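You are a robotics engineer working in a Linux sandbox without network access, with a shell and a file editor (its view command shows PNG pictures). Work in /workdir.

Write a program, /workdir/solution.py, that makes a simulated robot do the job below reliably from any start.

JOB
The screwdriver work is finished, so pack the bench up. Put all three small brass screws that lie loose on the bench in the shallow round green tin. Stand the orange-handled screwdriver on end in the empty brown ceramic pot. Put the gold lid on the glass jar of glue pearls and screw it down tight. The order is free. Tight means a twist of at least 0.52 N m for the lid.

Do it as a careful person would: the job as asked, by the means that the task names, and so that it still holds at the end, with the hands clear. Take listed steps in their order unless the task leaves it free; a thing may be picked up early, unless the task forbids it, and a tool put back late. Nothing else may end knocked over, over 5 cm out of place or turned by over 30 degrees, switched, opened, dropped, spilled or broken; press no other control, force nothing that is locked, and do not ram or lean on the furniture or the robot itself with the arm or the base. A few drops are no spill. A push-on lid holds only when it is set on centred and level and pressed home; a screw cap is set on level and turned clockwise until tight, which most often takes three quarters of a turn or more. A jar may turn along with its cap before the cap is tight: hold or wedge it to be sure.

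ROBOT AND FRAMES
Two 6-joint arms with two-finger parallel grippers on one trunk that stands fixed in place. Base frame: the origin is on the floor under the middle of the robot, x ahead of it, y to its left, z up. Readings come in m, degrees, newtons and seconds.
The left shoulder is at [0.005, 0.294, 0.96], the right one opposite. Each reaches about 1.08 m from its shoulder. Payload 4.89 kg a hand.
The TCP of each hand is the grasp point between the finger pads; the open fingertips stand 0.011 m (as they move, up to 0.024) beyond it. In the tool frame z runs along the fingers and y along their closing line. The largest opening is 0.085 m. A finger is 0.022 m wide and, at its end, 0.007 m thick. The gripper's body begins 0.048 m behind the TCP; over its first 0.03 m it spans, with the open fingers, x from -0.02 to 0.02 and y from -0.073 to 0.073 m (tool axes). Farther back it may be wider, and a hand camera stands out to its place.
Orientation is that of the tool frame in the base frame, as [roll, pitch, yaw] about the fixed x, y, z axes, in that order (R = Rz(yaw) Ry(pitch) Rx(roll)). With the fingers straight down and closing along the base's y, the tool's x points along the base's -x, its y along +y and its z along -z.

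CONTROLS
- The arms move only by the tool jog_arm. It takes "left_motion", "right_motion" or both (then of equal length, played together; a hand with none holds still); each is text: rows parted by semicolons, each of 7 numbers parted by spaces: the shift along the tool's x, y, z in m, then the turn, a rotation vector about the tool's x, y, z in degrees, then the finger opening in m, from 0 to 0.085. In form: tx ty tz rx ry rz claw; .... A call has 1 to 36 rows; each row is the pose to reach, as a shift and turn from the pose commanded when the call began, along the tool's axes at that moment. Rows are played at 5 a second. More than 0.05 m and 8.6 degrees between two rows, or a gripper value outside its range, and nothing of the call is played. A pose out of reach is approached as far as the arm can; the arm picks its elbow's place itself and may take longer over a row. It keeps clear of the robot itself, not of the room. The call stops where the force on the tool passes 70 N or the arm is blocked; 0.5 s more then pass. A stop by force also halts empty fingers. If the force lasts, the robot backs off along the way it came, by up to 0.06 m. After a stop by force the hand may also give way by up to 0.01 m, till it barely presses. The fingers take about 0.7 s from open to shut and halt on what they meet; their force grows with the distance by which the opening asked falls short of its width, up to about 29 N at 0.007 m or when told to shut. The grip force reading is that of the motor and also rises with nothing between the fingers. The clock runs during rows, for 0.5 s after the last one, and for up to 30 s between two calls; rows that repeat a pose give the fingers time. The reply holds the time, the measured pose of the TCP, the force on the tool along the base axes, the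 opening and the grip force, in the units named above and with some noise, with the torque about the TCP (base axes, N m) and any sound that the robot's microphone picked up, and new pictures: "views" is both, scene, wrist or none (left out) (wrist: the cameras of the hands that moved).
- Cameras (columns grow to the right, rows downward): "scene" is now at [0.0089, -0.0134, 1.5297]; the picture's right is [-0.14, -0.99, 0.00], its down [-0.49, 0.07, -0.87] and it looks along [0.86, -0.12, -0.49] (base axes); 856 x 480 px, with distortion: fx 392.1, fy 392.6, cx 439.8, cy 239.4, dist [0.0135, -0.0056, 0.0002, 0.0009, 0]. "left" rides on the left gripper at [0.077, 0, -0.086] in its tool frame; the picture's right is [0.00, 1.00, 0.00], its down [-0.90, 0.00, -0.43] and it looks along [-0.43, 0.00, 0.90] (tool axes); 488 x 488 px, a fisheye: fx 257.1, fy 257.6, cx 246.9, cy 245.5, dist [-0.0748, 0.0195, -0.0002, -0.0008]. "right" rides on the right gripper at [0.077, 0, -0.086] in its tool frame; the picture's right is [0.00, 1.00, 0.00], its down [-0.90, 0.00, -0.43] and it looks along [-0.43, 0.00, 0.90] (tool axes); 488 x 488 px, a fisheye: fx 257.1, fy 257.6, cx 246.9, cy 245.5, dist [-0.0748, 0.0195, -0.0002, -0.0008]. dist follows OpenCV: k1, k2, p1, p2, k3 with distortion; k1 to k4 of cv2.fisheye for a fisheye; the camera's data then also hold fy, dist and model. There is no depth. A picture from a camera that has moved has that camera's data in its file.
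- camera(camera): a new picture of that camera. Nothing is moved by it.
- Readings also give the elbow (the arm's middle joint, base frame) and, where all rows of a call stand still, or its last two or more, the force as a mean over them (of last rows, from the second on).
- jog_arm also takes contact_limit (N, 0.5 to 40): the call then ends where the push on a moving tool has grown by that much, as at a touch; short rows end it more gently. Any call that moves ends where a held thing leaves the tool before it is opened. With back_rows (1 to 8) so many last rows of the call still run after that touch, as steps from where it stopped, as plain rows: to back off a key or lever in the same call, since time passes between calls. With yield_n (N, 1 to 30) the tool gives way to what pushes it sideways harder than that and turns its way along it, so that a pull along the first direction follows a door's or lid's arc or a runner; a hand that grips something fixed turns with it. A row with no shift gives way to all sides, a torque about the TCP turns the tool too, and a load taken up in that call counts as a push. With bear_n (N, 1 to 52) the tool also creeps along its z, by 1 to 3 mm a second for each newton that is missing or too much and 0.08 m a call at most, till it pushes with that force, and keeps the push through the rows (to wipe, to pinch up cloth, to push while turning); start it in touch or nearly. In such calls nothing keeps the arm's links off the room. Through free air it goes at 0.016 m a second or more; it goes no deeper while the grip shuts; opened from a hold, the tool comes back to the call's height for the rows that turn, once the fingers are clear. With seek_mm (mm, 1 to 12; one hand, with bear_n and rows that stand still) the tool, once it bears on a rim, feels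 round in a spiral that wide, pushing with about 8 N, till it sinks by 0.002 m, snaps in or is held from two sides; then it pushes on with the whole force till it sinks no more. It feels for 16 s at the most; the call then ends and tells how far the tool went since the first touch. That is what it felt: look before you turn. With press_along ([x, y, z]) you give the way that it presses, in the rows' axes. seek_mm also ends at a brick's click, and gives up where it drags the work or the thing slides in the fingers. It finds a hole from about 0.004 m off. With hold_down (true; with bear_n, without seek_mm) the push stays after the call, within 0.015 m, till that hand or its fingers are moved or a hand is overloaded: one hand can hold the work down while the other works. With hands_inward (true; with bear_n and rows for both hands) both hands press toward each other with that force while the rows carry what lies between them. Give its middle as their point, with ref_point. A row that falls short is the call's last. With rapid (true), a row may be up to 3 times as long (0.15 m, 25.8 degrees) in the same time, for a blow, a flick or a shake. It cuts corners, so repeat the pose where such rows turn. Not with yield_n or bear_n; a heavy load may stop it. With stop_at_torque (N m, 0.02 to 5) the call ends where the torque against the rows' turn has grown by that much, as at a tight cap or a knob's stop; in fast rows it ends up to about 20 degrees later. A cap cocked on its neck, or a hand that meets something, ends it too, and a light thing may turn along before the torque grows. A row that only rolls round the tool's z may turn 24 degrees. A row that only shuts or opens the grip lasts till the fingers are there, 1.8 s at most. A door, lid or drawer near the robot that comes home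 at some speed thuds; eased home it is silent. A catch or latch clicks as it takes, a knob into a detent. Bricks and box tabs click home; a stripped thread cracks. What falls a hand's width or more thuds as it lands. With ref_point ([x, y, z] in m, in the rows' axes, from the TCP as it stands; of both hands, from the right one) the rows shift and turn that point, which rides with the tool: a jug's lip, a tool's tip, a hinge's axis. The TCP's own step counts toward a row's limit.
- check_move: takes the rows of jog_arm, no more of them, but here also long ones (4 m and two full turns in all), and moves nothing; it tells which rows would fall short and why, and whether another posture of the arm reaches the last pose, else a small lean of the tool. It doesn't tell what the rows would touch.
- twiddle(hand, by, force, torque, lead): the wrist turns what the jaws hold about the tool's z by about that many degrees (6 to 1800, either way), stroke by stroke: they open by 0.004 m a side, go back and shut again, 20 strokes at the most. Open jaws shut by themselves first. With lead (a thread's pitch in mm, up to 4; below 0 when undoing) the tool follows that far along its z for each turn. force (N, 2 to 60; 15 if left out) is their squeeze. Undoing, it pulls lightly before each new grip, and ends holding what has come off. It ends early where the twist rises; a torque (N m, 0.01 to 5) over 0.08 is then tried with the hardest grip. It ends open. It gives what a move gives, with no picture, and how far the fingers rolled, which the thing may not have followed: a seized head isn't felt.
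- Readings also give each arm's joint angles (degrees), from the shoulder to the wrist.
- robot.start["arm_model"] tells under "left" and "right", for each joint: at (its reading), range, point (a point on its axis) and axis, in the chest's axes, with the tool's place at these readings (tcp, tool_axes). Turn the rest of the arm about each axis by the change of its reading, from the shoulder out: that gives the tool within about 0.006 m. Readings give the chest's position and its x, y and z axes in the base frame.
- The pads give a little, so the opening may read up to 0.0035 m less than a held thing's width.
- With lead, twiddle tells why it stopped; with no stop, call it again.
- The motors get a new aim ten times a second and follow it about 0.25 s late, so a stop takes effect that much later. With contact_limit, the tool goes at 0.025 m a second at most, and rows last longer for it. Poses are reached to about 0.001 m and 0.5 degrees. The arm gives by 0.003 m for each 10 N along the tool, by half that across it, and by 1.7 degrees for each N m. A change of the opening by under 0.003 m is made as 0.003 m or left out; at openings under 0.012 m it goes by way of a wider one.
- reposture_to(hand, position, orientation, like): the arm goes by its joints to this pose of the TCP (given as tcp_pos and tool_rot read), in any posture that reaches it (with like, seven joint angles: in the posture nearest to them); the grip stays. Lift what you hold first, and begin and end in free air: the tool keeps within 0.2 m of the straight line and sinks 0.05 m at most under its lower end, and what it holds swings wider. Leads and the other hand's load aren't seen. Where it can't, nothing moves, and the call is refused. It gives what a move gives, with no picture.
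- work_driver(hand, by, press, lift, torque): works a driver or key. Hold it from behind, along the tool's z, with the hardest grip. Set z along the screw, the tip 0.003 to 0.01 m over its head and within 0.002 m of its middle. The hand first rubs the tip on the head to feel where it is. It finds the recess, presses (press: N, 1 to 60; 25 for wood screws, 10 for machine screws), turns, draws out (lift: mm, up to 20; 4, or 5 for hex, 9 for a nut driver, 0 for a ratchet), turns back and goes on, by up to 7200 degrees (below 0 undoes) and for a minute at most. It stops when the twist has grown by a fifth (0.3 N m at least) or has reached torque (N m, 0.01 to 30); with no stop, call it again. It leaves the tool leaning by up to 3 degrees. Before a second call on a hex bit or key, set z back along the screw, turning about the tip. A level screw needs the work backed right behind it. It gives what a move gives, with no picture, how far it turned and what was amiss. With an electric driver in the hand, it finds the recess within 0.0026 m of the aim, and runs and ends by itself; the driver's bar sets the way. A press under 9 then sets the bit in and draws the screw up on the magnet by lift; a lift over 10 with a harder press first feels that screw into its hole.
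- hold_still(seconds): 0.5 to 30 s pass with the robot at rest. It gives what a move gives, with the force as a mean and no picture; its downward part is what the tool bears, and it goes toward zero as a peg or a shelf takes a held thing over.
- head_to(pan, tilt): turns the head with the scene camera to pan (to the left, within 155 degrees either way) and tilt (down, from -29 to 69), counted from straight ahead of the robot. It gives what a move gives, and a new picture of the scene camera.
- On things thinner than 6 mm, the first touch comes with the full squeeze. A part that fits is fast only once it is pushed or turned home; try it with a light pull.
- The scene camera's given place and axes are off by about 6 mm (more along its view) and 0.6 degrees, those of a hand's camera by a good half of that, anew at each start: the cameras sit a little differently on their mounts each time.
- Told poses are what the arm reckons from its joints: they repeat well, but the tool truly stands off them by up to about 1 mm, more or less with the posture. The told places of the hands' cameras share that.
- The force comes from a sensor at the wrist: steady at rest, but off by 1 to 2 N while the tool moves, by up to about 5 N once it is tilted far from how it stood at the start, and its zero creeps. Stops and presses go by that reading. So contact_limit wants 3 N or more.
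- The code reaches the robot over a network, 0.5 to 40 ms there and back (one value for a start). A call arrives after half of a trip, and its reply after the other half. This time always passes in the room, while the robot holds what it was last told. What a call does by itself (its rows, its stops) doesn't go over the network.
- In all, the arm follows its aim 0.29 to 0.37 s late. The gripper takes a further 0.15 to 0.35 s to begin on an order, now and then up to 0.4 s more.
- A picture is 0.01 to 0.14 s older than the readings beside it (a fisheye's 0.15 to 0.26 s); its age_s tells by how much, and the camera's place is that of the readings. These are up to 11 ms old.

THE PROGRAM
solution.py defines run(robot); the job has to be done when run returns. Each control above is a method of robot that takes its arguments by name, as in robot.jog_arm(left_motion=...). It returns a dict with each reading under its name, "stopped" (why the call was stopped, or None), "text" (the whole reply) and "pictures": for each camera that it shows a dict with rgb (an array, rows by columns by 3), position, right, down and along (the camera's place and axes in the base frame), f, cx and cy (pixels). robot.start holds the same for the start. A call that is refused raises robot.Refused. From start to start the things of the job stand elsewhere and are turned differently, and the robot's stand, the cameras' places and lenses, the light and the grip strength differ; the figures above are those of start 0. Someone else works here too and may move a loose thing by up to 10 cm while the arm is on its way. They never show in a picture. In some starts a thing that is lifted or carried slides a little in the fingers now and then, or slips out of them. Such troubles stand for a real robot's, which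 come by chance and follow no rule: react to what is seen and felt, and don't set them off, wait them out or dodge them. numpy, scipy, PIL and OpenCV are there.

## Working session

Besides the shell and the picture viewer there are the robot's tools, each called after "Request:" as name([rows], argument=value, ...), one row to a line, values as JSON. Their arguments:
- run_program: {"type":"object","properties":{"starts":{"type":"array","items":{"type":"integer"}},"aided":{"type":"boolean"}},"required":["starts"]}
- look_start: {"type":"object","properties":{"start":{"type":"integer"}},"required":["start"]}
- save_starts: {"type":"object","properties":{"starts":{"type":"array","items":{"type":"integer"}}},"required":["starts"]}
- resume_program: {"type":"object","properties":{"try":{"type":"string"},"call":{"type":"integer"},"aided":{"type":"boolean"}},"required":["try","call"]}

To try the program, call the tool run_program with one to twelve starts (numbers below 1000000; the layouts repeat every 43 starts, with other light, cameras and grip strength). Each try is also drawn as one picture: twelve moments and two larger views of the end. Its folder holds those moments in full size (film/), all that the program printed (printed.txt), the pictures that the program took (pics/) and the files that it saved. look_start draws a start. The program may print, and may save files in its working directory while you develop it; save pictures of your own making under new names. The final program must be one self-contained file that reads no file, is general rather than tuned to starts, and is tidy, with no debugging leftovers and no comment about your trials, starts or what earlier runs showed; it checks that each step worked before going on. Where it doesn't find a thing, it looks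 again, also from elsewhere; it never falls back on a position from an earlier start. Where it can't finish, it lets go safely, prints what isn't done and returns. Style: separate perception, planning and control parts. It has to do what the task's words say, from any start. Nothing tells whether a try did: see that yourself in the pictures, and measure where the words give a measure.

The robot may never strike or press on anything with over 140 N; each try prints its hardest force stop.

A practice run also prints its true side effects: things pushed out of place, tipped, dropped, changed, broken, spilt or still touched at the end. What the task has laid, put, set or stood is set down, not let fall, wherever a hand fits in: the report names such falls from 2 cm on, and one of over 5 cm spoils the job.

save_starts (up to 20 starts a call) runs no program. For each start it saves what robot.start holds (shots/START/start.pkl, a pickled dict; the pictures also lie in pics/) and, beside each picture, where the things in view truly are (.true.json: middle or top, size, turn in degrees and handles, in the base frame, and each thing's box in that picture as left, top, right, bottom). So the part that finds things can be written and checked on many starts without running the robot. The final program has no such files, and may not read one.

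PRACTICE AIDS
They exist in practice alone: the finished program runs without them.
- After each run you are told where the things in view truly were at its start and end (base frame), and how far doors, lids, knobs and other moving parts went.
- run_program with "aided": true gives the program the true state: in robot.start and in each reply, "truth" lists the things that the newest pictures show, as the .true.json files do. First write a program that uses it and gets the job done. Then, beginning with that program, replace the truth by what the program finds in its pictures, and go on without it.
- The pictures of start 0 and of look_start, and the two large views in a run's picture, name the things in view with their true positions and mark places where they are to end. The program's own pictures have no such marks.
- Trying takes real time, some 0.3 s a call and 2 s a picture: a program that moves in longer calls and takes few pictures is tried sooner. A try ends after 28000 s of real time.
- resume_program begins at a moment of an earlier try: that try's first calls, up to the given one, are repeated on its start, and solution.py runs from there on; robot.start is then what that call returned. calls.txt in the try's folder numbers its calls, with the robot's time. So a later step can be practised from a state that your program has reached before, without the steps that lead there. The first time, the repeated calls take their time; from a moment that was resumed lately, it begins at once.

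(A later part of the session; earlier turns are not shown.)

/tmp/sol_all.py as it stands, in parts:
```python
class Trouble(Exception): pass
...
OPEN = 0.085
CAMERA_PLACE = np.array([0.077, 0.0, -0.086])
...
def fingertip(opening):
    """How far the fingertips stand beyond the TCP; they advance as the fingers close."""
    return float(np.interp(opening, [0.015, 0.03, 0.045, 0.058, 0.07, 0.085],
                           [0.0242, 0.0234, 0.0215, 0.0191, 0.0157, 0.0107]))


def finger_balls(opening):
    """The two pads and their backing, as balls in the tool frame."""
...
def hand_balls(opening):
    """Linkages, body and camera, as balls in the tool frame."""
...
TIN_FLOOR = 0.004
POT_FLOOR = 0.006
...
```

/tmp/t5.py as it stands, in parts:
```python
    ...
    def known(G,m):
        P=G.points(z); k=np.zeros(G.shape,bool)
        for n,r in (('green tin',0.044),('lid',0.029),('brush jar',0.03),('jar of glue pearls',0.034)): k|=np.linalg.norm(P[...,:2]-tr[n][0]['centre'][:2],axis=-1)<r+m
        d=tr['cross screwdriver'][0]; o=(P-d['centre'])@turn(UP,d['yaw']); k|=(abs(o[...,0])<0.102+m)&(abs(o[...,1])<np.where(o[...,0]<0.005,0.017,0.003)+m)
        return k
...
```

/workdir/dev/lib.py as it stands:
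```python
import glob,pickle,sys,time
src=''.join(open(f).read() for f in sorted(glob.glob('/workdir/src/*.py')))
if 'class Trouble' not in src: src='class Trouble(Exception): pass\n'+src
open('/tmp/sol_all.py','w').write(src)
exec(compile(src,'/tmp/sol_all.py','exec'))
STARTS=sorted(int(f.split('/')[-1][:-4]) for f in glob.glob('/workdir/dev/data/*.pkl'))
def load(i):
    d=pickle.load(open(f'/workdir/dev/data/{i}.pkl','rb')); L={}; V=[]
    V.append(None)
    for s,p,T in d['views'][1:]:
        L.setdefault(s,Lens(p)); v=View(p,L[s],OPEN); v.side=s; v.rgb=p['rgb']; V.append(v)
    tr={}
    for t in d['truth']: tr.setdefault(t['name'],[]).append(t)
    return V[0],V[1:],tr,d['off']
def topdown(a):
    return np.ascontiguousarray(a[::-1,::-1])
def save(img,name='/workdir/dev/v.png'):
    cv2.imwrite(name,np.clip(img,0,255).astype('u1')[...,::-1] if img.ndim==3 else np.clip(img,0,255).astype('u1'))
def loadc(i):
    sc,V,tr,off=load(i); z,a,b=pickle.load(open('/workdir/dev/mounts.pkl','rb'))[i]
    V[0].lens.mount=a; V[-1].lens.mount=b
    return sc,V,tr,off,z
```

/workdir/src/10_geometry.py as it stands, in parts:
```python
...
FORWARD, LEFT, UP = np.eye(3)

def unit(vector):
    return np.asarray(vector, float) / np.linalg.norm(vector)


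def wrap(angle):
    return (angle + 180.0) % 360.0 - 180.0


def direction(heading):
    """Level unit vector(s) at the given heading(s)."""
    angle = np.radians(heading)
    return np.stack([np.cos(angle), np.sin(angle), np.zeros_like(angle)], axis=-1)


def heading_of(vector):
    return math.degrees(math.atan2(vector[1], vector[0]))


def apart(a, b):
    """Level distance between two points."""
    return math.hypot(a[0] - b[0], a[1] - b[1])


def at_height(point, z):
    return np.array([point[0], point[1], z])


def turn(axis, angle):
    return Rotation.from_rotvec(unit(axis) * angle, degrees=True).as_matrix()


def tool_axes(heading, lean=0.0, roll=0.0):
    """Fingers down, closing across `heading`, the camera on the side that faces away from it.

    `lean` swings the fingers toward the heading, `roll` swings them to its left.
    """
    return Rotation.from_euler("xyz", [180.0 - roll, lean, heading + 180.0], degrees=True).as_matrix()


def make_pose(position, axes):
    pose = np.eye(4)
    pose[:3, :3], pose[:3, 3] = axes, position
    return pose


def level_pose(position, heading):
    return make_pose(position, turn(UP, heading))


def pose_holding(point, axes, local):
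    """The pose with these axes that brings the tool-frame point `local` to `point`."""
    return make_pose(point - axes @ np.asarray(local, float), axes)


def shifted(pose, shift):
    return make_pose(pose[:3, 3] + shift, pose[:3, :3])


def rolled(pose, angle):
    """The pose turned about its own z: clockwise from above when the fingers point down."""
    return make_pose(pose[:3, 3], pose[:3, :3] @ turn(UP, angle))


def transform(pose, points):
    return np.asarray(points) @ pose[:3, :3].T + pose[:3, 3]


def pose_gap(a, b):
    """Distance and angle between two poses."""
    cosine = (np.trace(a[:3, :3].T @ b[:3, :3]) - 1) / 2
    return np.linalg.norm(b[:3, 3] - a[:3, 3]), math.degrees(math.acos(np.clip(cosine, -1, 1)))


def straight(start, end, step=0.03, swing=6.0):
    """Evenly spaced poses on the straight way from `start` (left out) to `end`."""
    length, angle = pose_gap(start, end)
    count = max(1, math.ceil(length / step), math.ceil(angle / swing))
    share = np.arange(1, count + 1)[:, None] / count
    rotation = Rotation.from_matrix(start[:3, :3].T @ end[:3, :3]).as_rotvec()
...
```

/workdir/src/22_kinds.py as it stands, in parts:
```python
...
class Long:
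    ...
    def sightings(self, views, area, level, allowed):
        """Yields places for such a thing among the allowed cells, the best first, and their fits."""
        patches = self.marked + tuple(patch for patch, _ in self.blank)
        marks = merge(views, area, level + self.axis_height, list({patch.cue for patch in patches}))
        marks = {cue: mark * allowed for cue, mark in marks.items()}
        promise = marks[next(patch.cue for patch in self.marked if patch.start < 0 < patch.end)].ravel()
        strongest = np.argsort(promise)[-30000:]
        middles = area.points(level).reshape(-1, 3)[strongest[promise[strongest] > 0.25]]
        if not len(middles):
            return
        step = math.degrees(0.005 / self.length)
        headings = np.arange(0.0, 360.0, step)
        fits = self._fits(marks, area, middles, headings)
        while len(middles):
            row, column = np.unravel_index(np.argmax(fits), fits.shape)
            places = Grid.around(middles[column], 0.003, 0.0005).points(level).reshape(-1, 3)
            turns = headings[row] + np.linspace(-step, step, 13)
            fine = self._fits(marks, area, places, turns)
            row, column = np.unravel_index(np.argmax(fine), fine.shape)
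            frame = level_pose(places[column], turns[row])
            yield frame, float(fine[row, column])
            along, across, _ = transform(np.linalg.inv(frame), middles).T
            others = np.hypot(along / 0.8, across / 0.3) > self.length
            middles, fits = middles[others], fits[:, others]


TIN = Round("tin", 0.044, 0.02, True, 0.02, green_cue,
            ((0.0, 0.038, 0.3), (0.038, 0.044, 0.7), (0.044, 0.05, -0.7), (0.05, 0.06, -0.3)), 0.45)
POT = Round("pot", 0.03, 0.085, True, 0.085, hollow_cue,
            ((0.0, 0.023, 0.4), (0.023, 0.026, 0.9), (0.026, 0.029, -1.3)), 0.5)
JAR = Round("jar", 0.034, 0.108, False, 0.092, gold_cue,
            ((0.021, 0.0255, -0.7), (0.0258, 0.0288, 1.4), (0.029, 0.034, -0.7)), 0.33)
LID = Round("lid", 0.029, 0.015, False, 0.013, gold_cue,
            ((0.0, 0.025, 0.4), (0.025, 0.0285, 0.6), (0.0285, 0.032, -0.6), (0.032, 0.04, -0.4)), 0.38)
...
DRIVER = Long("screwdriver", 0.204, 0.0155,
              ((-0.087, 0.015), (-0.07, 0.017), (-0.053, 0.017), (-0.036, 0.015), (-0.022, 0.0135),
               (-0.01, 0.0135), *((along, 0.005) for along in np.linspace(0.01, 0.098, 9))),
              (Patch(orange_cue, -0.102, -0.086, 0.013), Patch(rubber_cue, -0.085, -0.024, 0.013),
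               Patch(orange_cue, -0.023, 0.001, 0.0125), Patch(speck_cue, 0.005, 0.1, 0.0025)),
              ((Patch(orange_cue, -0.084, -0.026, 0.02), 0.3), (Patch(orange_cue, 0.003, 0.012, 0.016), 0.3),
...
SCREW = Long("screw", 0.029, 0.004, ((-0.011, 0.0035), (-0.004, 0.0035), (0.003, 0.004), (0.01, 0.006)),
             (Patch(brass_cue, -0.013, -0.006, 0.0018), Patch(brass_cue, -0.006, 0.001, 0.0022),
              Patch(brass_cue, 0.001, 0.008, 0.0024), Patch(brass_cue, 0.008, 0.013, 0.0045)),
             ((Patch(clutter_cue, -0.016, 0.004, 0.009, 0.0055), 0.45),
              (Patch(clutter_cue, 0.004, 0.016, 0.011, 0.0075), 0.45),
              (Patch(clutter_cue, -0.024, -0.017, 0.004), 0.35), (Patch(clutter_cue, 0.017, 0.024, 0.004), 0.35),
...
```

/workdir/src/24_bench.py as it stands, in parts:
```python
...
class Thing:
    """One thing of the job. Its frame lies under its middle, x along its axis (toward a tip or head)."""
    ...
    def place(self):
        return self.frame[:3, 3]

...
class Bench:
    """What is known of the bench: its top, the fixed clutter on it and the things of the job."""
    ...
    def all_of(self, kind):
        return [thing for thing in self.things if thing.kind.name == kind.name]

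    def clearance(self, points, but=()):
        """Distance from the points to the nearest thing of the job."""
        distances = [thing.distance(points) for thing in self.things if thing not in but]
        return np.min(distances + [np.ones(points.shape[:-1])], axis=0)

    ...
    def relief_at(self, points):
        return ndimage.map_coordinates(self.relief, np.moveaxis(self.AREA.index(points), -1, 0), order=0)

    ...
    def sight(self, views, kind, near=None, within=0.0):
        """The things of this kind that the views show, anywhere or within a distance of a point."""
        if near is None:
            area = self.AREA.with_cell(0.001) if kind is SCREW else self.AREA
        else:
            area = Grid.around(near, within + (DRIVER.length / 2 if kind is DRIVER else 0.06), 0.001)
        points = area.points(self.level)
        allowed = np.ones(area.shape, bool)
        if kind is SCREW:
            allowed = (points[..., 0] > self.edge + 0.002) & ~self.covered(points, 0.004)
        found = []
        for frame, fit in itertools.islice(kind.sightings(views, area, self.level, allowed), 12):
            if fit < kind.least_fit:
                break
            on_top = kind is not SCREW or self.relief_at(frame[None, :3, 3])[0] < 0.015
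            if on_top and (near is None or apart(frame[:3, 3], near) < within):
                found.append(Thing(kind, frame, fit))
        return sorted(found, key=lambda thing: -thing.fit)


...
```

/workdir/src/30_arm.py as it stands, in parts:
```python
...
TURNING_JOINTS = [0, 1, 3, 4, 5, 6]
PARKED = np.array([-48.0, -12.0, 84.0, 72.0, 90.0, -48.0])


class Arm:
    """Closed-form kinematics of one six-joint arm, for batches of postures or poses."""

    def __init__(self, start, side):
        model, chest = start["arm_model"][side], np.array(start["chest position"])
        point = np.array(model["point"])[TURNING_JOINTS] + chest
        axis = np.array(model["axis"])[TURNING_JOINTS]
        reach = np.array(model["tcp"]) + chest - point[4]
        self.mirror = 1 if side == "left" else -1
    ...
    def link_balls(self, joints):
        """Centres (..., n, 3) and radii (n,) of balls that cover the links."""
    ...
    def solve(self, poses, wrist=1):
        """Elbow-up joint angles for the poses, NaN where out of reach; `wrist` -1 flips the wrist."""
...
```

```bash
cd /workdir && python3 - <<'EOF'
s=open('src/22_kinds.py').read()
s=s.replace('''            along, across, _ = transform(np.linalg.inv(frame), middles).T
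''','''            local = transform(np.linalg.inv(frame), area.points(level + self.axis_height))
            taken = (np.abs(local[..., 0]) < self.length / 2 + 0.002) & (np.abs(local[..., 1]) < 0.005)
            marks = {cue: mark * ~taken for cue, mark in marks.items()}
            along, across, _ = transform(np.linalg.inv(frame), middles).T
''')
open('src/22_kinds.py','w').write(s)
s=open('src/24_bench.py').read()
s=s.replace('''            if fit < kind.least_fit:
                break
            on_top = kind is not SCREW or self.relief_at(frame[None, :3, 3])[0] < 0.015
            if on_top and (near is None or apart(frame[:3, 3], near) < within):
''','''            on_top = kind is not SCREW or self.relief_at(frame[None, :3, 3])[0] < 0.015
            if fit > kind.least_fit and on_top and (near is None or apart(frame[:3, 3], near) < within):
''').replace("self.level, allowed), 12)","self.level, allowed), kind.tries)").replace("kind.tries","10 if kind is SCREW else 1")
open('src/24_bench.py','w').write(s)
s=open('src/10_geometry.py').read()
s=s.replace('''def unit(vector):''','''class Trouble(Exception):
    """A step did not work out; the job puts itself in order and tries again."""


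def unit(vector):''')
s=s.replace('''    return Rotation.from_euler("xyz", [180.0 - roll, lean, heading + 180.0], degrees=True).as_matrix()
''','''    angles = np.stack(np.broadcast_arrays(180.0 - roll, lean, heading + 180.0), axis=-1)
    return Rotation.from_euler("xyz", angles, degrees=True).as_matrix()
''')
a=s.index('def make_pose'); b=s.index('def level_pose')
s=s[:a]+'''def make_pose(position, axes):
    """One pose, or a stack of them."""
    position = np.asarray(position, float)
    pose = np.zeros(np.broadcast_shapes(position.shape[:-1], axes.shape[:-2]) + (4, 4))
    pose[..., :3, :3], pose[..., :3, 3], pose[..., 3, 3] = axes, position, 1.0
    return pose


'''+s[b:]
a=s.index('def pose_holding'); b=s.index('def pose_gap')
s=s[:a]+'''def pose_holding(point, axes, local):
    """The pose with these axes that brings the tool-frame point `local` to `point`."""
    return make_pose(point - np.einsum("...ij,...j->...i", axes, local), axes)


def shifted(pose, shift):
    return make_pose(pose[..., :3, 3] + shift, pose[..., :3, :3])


def backed(pose, distance):
    """The pose drawn back along its own z."""
    return shifted(pose, -distance * pose[..., :3, 2])


def rolled(pose, angle):
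    """The pose turned about its own z: clockwise from above when the fingers point down."""
    return make_pose(pose[:3, 3], pose[:3, :3] @ turn(UP, angle))


def transform(pose, points):
    return np.asarray(points) @ np.swapaxes(pose[..., :3, :3], -1, -2) + pose[..., None, :3, 3]


def combinations_of(*choices):
    """All combinations of the choices, as one flat array for each of them."""
    return [values.ravel() for values in np.meshgrid(*map(np.asarray, choices), indexing="ij")]


'''+s[b:]
open('src/10_geometry.py','w').write(s)
EOF
cat > src/40_planner.py <<'EOF'


@dataclass(frozen=True)
class Load:
    """A thing in a hand: its frame as seen from the tool, and the pose in which it was taken up."""
    thing: Thing
    local: np.ndarray
    taken_at: np.ndarray

    def balls(self):
        balls = self.thing.kind.balls()
        return np.column_stack([transform(self.local, balls[:, :3]), balls[:, 3]])


@dataclass(frozen=True)
class Grasps:
    """Ways to take a thing: the tool's poses, the openings to come with, and what speaks against each."""
    poses: np.ndarray
    openings: np.ndarray
    costs: np.ndarray


def resting_poses(points, axes, openings, pinch_depth, gap):
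    """Poses that pinch over the points, with the lowest corner of a finger `gap` above them."""
    tips = np.array([fingertip(opening) for opening in openings])
    slope_x, slope_y, slope_z = np.moveaxis(axes[:, 2], -1, 0)
    pinch = np.column_stack([-0.009 * np.clip(slope_x / 0.35, -1, 1), np.zeros(len(tips)), tips - pinch_depth])
    poses = pose_holding(points, axes, pinch)
    lowest = slope_z * tips - 0.011 * np.abs(slope_x) - (openings / 2 + 0.007) * np.abs(slope_y)
    poses[:, 2, 3] = points[..., 2] + gap - lowest
    return poses


def screw_grasps(screw):
    """From the sides, if need be askew or from end to end, with the fingertips down on the bench."""
    askew = [0, 10, -10, 20, -20, 32, -32, 80, 90, 100]
    skew, half_turn, lean, roll, along = combinations_of(
        askew, (0, 180), np.arange(-48.0, 33.0, 8.0), (0.0, -5.0, 5.0, -10.0, 10.0), (0.003, 0.009, -0.004))
    endwise = skew > 45
    across = 0.009 + SCREW.length * np.abs(np.sin(np.radians(skew))) * np.where(endwise, 0.75, 0.5)
    openings = np.round((across + 0.017) / 0.004) * 0.004
    points = screw.place + np.where(endwise, 0.0, along)[:, None] * screw.frame[:3, 0]
    poses = resting_poses(points, tool_axes(screw.heading + skew + half_turn, lean, roll), openings, 0.003, 0.0)
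    costs = (np.where(endwise, 1.5 + np.abs(skew - 90) / 15, (skew / 20) ** 2) + (lean / 30) ** 2
             + (roll / 8) ** 2 + np.abs(along - 0.003) / 0.02)
    usable = ~endwise | (along == 0.003)
    return Grasps(poses[usable], openings[usable], costs[usable])


def driver_grasps(driver):
    """At the collar, leaning toward the butt so that the hand still points down once it is upright."""
    lean, roll, opening = combinations_of(np.arange(15.0, 46.0, 5.0), np.arange(-20.0, 21.0, 10.0), (0.055, 0.043))
    about_axis = Rotation.from_rotvec(roll[:, None] * driver.frame[:3, 0], degrees=True).as_matrix()
    axes = about_axis @ tool_axes(driver.heading, -lean)
    collar = driver.place + COLLAR * driver.frame[:3, 0]
    poses = pose_holding(collar + DRIVER.axis_height * UP, axes, [0.0, 0.0, 0.012])
    above_bench = resting_poses(collar, axes, np.minimum(opening, 0.03), 0.0, 0.002)[:, 2, 3]
    poses = backed(poses, np.maximum((above_bench - poses[:, 2, 3]) / -axes[:, 2, 2], 0.0)[:, None])
    return Grasps(poses, opening, ((lean - 27) / 12) ** 2 + (roll / 12) ** 2 + 0.5 * (opening < 0.05))


def round_grasps(thing, height):
    """Across a round thing from above, with the TCP at this height over its foot."""
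    heading, lean = combinations_of(np.arange(0.0, 360.0, 10.0), np.arange(-24.0, 25.0, 6.0))
    poses = make_pose(thing.place + height * UP, tool_axes(heading, lean))
    opening = min(OPEN, 2 * thing.kind.radius + 0.022)
    return Grasps(poses, np.full(len(poses), opening), (lean / 8) ** 2)


def grasps_for(thing):
    if thing.kind is SCREW:
        return screw_grasps(thing)
    if thing.kind is DRIVER:
        return driver_grasps(thing)
    return round_grasps(thing, LID_GRIP if thing.kind is LID else JAR_GRIP)


@dataclass(frozen=True)
class Goals:
    """Frames in which a thing may end, from how high it is lowered there, and what speaks against each."""
    frames: np.ndarray
    rise: float
    costs: np.ndarray
    target: Thing = None


def level_goals(places, costs, rise, target=None, headings=np.arange(0.0, 360.0, 20.0)):
    frames = np.array([level_pose(place, heading) for place in places for heading in headings])
    return Goals(frames.reshape(-1, 4, 4), rise, np.repeat(costs, len(headings)), target)


def tin_goals(tin, taken):
    """Places on the tin's floor, well away from the screws that are there already."""
    places = tin.place + TIN_FLOOR * UP + 0.019 * direction(np.arange(0.0, 360.0, 60.0))
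    gaps = np.array([min([apart(place, other) for other in taken] + [0.032]) for place in places])
    return level_goals(places, (0.032 - gaps) / 0.005, 0.03, tin)


def pot_goals(pot):
    """The screwdriver upright, its butt on the pot's floor."""
    middle = pot.place + (POT_FLOOR + DRIVER.length / 2) * UP
    axes = np.array([turn(UP, heading) @ turn(LEFT, -90.0) for heading in np.arange(0.0, 360.0, 10.0)])
    return Goals(pose_holding(middle, axes, DRIVER.axis_height * UP), POT.height + 0.012, np.zeros(len(axes)), pot)


class Planner:
    """Chooses poses and ways that the arms can reach and that keep clear of everything known."""

    VOXEL = 0.004

    def __init__(self, bench, hands):
        self.bench, self.hands = bench, hands
        self.relief, self.field = None, None

    def _clutter_distance(self, points):
        if self.relief is not self.bench.relief:
            self.relief = self.bench.relief
            skip = round(self.VOXEL / Bench.AREA.cell)
            free = self.relief[::skip, ::skip, None] <= np.arange(0.0, 0.16, self.VOXEL)
            free[-1, 0, 0] = False
            self.field = (ndimage.distance_transform_edt(free) - 0.5) * self.VOXEL
        index = (points - [*Bench.AREA.corner, self.bench.level]) / self.VOXEL
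        return ndimage.map_coordinates(self.field, np.moveaxis(index, -1, 0), order=1, mode="nearest")

    @staticmethod
    def body(hand, joints, opening, load=None):
        """Balls that cover the arm, hand and load, and which of them may come down to the bench."""
        tips = np.vstack([finger_balls(opening)] + ([load.balls()] if load else []))
        tool = np.vstack([tips, hand_balls(opening)])
        links, link_radii = hand.arm.link_balls(joints)
        centres = np.concatenate([transform(hand.arm.poses(joints), tool[:, :3]), links], axis=-2)
        radii = np.concatenate([tool[:, 3], link_radii])
        return centres, radii, np.arange(len(radii)) < len(tips)

    def room(self, hand, joints, opening, load=None, but=(), others=None):
        """The least gap between the arm in each of these postures and anything but the things `but`.

        `others` are the balls of the other arm, where it is not to be taken as it stands now.
        """
        centres, radii, may_touch = self.body(hand, joints, opening, load)
        gaps = np.minimum.reduce([centres[..., 2] - self.bench.level + 0.016 * may_touch,
                                  self._clutter_distance(centres),
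                                  self.bench.clearance(centres, (*but, load and load.thing))]) - radii
        if others is None:
            other = next(each for each in self.hands if each is not hand)
            others = self.body(other, other.joints, other.width, other.load)
        low, high = centres.min(axis=(0, 1)) - 0.2, centres.max(axis=(0, 1)) + 0.2
        for centre, radius in zip(*others[:2]):
            if np.all((low < centre) & (centre < high)):
                gaps = np.minimum(gaps, np.linalg.norm(centres - centre, axis=-1) - radii - radius)
        return gaps.min(axis=-1)

    def strain(self, hand, stages, opening, load=None, but=(), wrist=1, others=None):
        """The cost of passing through the stages, for each of many ways; infinite where it can't be done."""
        joints = hand.arm.solve(np.stack(stages, axis=1), wrist)
        slack = hand.arm.slack(joints).min(axis=1)
        usable = (slack > 0) & (np.abs(np.diff(joints, axis=1)).max(axis=(1, 2), initial=0) < 90)
        costs = np.full(len(slack), np.inf)
        if usable.any():
            room = self.room(hand, joints[usable].reshape(-1, 6), opening, load, but, others)
            room = room.reshape(-1, len(stages)).min(axis=1)
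            costs[usable] = np.where(room > -0.005, (np.maximum(0.014 - room, 0) / 0.007) ** 2, np.inf)
        return costs + (np.maximum(12 - slack, 0) / 12) ** 2

    def grasp_costs(self, hand, thing, grasps):
        costs = grasps.costs.astype(float)
        for opening in np.unique(grasps.openings):
            poses = grasps.poses[grasps.openings == opening]
            stages = [poses, backed(poses, HOVER / 2), backed(poses, HOVER)]
            costs[grasps.openings == opening] += self.strain(hand, stages, opening, but=(thing,))
        return costs

    def release_costs(self, hand, load, goals):
        poses = goals.frames @ np.linalg.inv(load.local)
        stages = [shifted(poses, 0.004 * UP), shifted(poses, goals.rise * UP)]
        but = (goals.target,) if load.thing.kind is not SCREW else ()
        return poses, goals.costs + self.strain(hand, stages, release_opening(load.thing.kind), load, but)

    def transfer(self, thing, goals, hands, shun=()):
        """The best (hand, grasp pose, opening) for taking the thing to one of the goals, or None.

        Grasps like those in `shun` have failed before and are avoided.
        """
        grasps, best, least = grasps_for(thing), None, np.inf
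        for hand in hands:
            costs = self.grasp_costs(hand, thing, grasps)
            for failed in shun:
                costs += 1.5 * (np.linalg.norm(grasps.poses[:, :3, :3] - failed[:3, :3], axis=(1, 2)) < 0.3)
            for number in np.argsort(costs)[:40]:
                if costs[number] >= least:
                    break
                pose = grasps.poses[number]
                load = Load(thing, np.linalg.inv(pose) @ thing.frame, pose)
                cost = costs[number] + self.release_costs(hand, load, goals)[1].min(initial=np.inf)
                if cost < least:
                    best, least = (hand, pose, grasps.openings[number]), cost
        transfer_cost[0] = least
        return best

    def release(self, hand, goals):
        """The pose in which the hand best lets go of its load."""
        poses, costs = self.release_costs(hand, hand.load, goals)
        travel = np.nan_to_num(np.abs(hand.arm.solve(poses) - hand.joints).max(axis=1))
        if not np.isfinite(costs).any():
            raise Trouble(f"there is no way to set the {hand.load.thing.kind.name} down there")
        return poses[np.argmin(costs + travel / 200)]

    def vantage(self, hand, point, height, heading=None):
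        """The cost and pose of the best look down on a point from this height."""
        headings, lean, pull = combinations_of(
            np.arange(0.0, 360.0, 10.0), (0.0, -12.0, -24.0), np.arange(0.0, 0.26, 0.02))
        eyes = at_height(point, self.bench.level + height) - pull[:, None] * direction(
            heading_of(point - hand.arm.base))
        axes = tool_axes(headings, lean)
        poses = pose_holding(eyes, axes, CAMERA_PLACE)
        sight = np.einsum("nji,nj->ni", axes, at_height(point, self.bench.level) - eyes)
        toward_fingers = np.degrees(np.arctan2(-sight[:, 0], sight[:, 2]))
        if heading is None:
            detour = np.nan_to_num(np.abs(hand.arm.solve(poses) - hand.joints).max(axis=1)) / 200
        else:
            detour = np.abs(wrap(headings - heading)) / 25
        costs = self.strain(hand, [poses, shifted(poses, -0.02 * UP)], OPEN) + detour + pull / 0.04 - lean / 20
        costs += np.maximum(np.abs(toward_fingers - 3) - 15, 0) / 4
        return costs.min(), poses[np.argmin(costs)]

    def route(self, hand, goal, but=()):
        """Poses from where the hand stands to the goal. Loads are carried low, empty hands go high."""
        start, wrist = hand.pose, hand.wrist
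        ends = np.array([hand.joints, hand.arm.solve(goal, wrist)])
        if not np.isfinite(ends).all():
            raise Trouble(f"a pose is out of the {hand.side} arm's reach")
        start_room, goal_room = self.room(hand, ends, hand.opening, hand.load, but)
        near = pose_gap(start, goal)[0] < 0.06
        lifts = np.array([0.0, 0.02, 0.045, 0.08, 0.12, 0.17, 0.24])
        options = sorted(itertools.product(lifts, (0.0, 0.05, 0.11, 0.2)), key=lambda option: (
            abs(option[0] - (0.0 if hand.load or near else 0.12)) + 0.4 * option[1]))
        best, least = None, np.inf
        for lift, pull in options:
            poses = self._way(hand, start, goal, ends, lift, pull)
            joints = hand.arm.solve(poses, wrist)
            steady = np.abs(np.diff(np.vstack([ends[0], joints]), axis=0)).max() < 30
            if not steady or hand.arm.slack(joints).min() < min(0.0, *hand.arm.slack(ends)) - 1.0:
                continue
            from_start, from_goal = (np.linalg.norm(poses[:, :3, 3] - end[:3, 3], axis=1) for end in (start, goal))
            wanted = np.minimum(0.025, np.minimum(start_room + 0.15 * from_start, goal_room + 0.15 * from_goal))
            room = self.room(hand, joints, hand.opening, hand.load, but)
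            shortfall = (wanted - room).max()
            if shortfall < 0.003:
                return poses
            if shortfall < least and room.min() > min(0.004, start_room - 0.002, goal_room - 0.002):
                best, least = poses, shortfall
        if best is None:
            raise Trouble(f"there is no clear way for the {hand.side} arm")
        return best

    @staticmethod
    def _way(hand, start, goal, ends, lift, pull):
        """Up and back toward the robot, across while turning as the joints would, and down again."""
        step, swing = (0.02, 5.0) if hand.load else (0.035, 7.0)
        floor = min(start[2, 3], goal[2, 3]) + lift
        first, second = (shifted(end, max(floor - end[2, 3], 0.0) * UP
                                 - pull * (apart(end[:3, 3], hand.arm.base) > 0.6)
                                 * direction(heading_of(end[:3, 3] - hand.arm.base))) for end in (start, goal))
        turning = hand.arm.poses(np.linspace(*ends, 13))
        sweep = 12 * max(pose_gap(a, b)[1] for a, b in zip(turning, turning[1:]))
        count = max(1, math.ceil(pose_gap(first, second)[0] / step), math.ceil(sweep / swing))
        across = make_pose(np.linspace(first[:3, 3], second[:3, 3], count + 1),
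                           hand.arm.poses(np.linspace(*ends, count + 1))[:, :3, :3])
        return np.concatenate([straight(start, first, step), across[1:-1], [second], straight(second, goal, step)])
EOF
python3 - <<'EOF'
s=open('/workdir/src/30_arm.py').read()
s=s.replace('''PARKED = np.array([-48.0, -12.0, 84.0, 72.0, 90.0, -48.0])
''','''PARKED = np.array([-48.0, -12.0, 84.0, 72.0, 90.0, -48.0])
HOVER = 0.06
COLLAR = -0.007
LID_GRIP = 0.0215
JAR_GRIP = 0.085
transfer_cost = [0]


def release_opening(kind):
    return {SCREW.name: 0.022, DRIVER.name: 0.04}.get(kind.name) or min(OPEN, 2 * kind.radius + 0.016)
''')
open('/workdir/src/30_arm.py','w').write(s)
EOF
cat >> dev/lib.py <<'EOF'
class FakeHand:
    def __init__(s,side):
        s.side=side; s.arm=Arm(pickle.load(open('/workdir/shots/0/start.pkl','rb')),side); s.joints=PARKED.copy(); s.opening=s.width=OPEN; s.load=None; s.wrist=1
    @property
    def pose(s): return s.arm.poses(s.joints)
KINDS={'green tin':TIN,'brush jar':POT,'jar of glue pearls':JAR,'lid':LID,'cross screwdriver':DRIVER,'spare capstan':SCREW}
LAYOUTS=[i for i in STARTS if i<100]
def world(i):
    B=Bench(); B.level,B.edge,B.relief=pickle.load(open(f'/workdir/dev/benches/{i}.pkl','rb'))
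    for t in pickle.load(open(f'/workdir/dev/data/{i}.pkl','rb'))['truth']:
        if t['name'] in KINDS: B.things.append(Thing(KINDS[t['name']],level_pose(at_height(t['centre'],B.level),t['yaw'])))
    H=[FakeHand('left'),FakeHand('right')]
    return B,H,Planner(B,H)
def describe(T):
    y,l,r=Rotation.from_matrix(T[:3,:3]).as_euler('xyz',degrees=True)[::-1]
    return 'h%d l%d r%d'%(wrap(y-180),round(l),round(wrap(180-r)))
EOF
cat > /tmp/p1.py <<'EOF'
exec(open('/workdir/dev/lib.py').read())
for i in LAYOUTS[int(sys.argv[1])::2]:
    B,H,P=world(i); out=[]; t=time.time()
    for s in B.all_of(SCREW)+B.all_of(DRIVER):
        g=tin_goals(B.all_of(TIN)[0],[]) if s.kind is SCREW else pot_goals(B.all_of(POT)[0])
        r=P.transfer(s,g,H); c=transfer_cost[0]
        if r is None: out.append('NONE(%.2f,%.2f,%d)'%(*s.place[:2],s.heading)); continue
        h,T,o=r; txt='%s %.1f'%(h.side[0],c)+(' '+describe(T)+' o%d'%(o*1e3) if c>1 else '')
        try:
            h.opening=o; P.route(h,backed(T,HOVER)); h.load=Load(s,np.linalg.inv(T)@s.frame,T); h.opening=0.02; h.joints=h.arm.solve(backed(T,0.035))
            R=P.release(h,g); w=P.route(h,shifted(R,g.rise*UP)); txt+=' z%d'%((w[:,2,3].max()-B.level)*1e3)
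        except Trouble as e: txt+=' !!'+str(e)
        h.load=None; h.joints=PARKED.copy(); out.append(txt); B.things.remove(s)
    print(i,' | '.join(out),'%.0fs'%(time.time()-t))
EOF
export OMP_NUM_THREADS=1; timeout 550 python3 -u /tmp/p1.py 0 & timeout 550 python3 -u /tmp/p1.py 1; wait
```

```text
1 r 1.2 h48 l-8 r0 o24 z79 | r 1.2 h-2 l8 r0 o24 z79 | r 1.6 h162 l-8 r-5 o24 z80 | l 0.0 z229 7s
0 r 2.5 h-117 l-8 r0 o24 z79 | r 1.2 h-55 l-8 r0 o24 z79 | r 1.4 h-24 l-8 r0 o24 z79 | l 0.0 z229 9s
3 r 1.2 h16 l8 r0 o24 z79 | r 1.2 h53 l-8 r0 o24 z79 | r 1.2 h59 l8 r0 o24 z79 | l 0.0 z229 8s
2 r 1.2 h-99 l-8 r0 o24 z79 | r 1.7 h-85 l8 r5 o24 z105 | r 2.7 h75 l16 r-5 o28 z80 | l 0.0 z229 6s
5 r 1.2 h-1 l-8 r0 o24 z79 | r 1.2 h-3 l-8 r0 o24 z79 | r 6.1 h84 l8 r-5 o28 z80 | l 0.0 z229 6s
4 r 1.2 h-24 l-8 r0 o24 z79 | r 2.7 h136 l-8 r-5 o28 z80 | r 1.2 h-38 l8 r0 o24 z79 | l 0.7 z232 6s
7 r 1.2 h-112 l-8 r0 o24 z139 | r 1.2 h-3 l-8 r0 o24 z79 | r 1.2 h63 l8 r0 o24 z79 | r 0.0 z229 6s
8 r 1.2 h-108 l8 r0 o24 z139 | r 2.4 h14 l24 r5 o28 z79 | r 1.2 h-31 l8 r0 o24 z79 | l 0.0 z229 8s
10 r 1.2 h-10 l-8 r0 o24 z79 | r 1.2 h1 l8 r0 o24 z79 | r 2.4 h-65 l16 r5 o24 z140 | l 0.0 z229 7s
11 r 1.2 h-114 l8 r0 o24 z79 | r 1.7 h-52 l0 r0 o24 z77 | r 1.2 h13 l8 r0 o24 z79 | l 0.0 z229 7s
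14 r 1.2 h149 l8 r0 o24 z104 | r 1.4 h6 l-8 r0 o24 z139 | r 1.2 h66 l8 r0 o24 z139 | r 1.7 h-5 l-15 r10 o55 z234 7s
12 r 3.5 h137 l-24 r-5 o32 z79 | r 3.4 h12 l0 r0 o32 z77 | r 1.2 h-136 l-8 r0 o24 z79 | l 0.6 z230 7s
16 r 1.2 h-149 l-8 r0 o24 z79 | r 1.2 h78 l8 r0 o24 z79 | r 1.6 h12 l8 r0 o24 z79 | l 3.6 h-80 l-23 r22 o43 z233 7s
15 r 1.2 h119 l8 r0 o24 z79 | r 1.2 h27 l-8 r0 o24 z79 | r 1.2 h-78 l8 r0 o24 z79 | l 0.0 z229 8s
18 r 1.4 h28 l0 r0 o24 z77 | r 1.3 h-126 l8 r0 o24 z79 | r 1.2 h11 l-8 r0 o24 z79 | l 0.0 z229 6s
17 r 4.5 h164 l-40 r0 o28 z171 | r 1.2 h10 l8 r0 o24 z79 | r 1.2 h100 l8 r0 o24 z79 | r 0.0 z229 6s
21 r 1.2 h4 l-8 r0 o24 z79 | r 1.2 h-100 l-8 r0 o24 z79 | r 5.1 h83 l8 r0 o48 z76 | l 0.1 z229 7s
20 r 1.2 h-68 l-8 r0 o24 z79 | r 1.2 h29 l-8 r0 o24 z79 | r 1.2 h-47 l-8 r0 o24 z79 | l 0.0 z229 11s
23 r 1.2 h33 l-8 r0 o24 z79 | r 1.2 h-63 l-8 r0 o24 z79 | r 1.2 h157 l8 r0 o24 z79 | l 0.0 z229 7s
22 r 1.2 h25 l-8 r0 o24 z79 | r 3.0 h23 l32 r5 o28 z76 | r 1.2 h-89 l8 r0 o24 z79 | l 0.0 z229 8s
27 r 3.1 h137 l-24 r-5 o32 z139 | r 1.2 h-19 l-8 r0 o24 z79 | r 2.9 h-152 l-8 r0 o32 z178 | l 0.7 z232 5s
25 r 1.2 h-101 l-8 r0 o24 z79 | r 1.2 h42 l-8 r0 o24 z79 | r 1.4 h10 l0 r0 o24 z77 | l 0.0 z229 9s
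29 r 1.2 h15 l8 r0 o24 z79 | r 1.2 h44 l8 r0 o24 z79 | r 1.2 h10 l-8 r0 o24 z79 | l 3.6 h-80 l-23 r22 o43 z233 9s
28 r 2.2 h-75 l-16 r5 o24 z80 | NONE(1.03,-0.04,71) | r 1.2 h61 l-8 r0 o24 z79 | l 0.0 z229 5s
```

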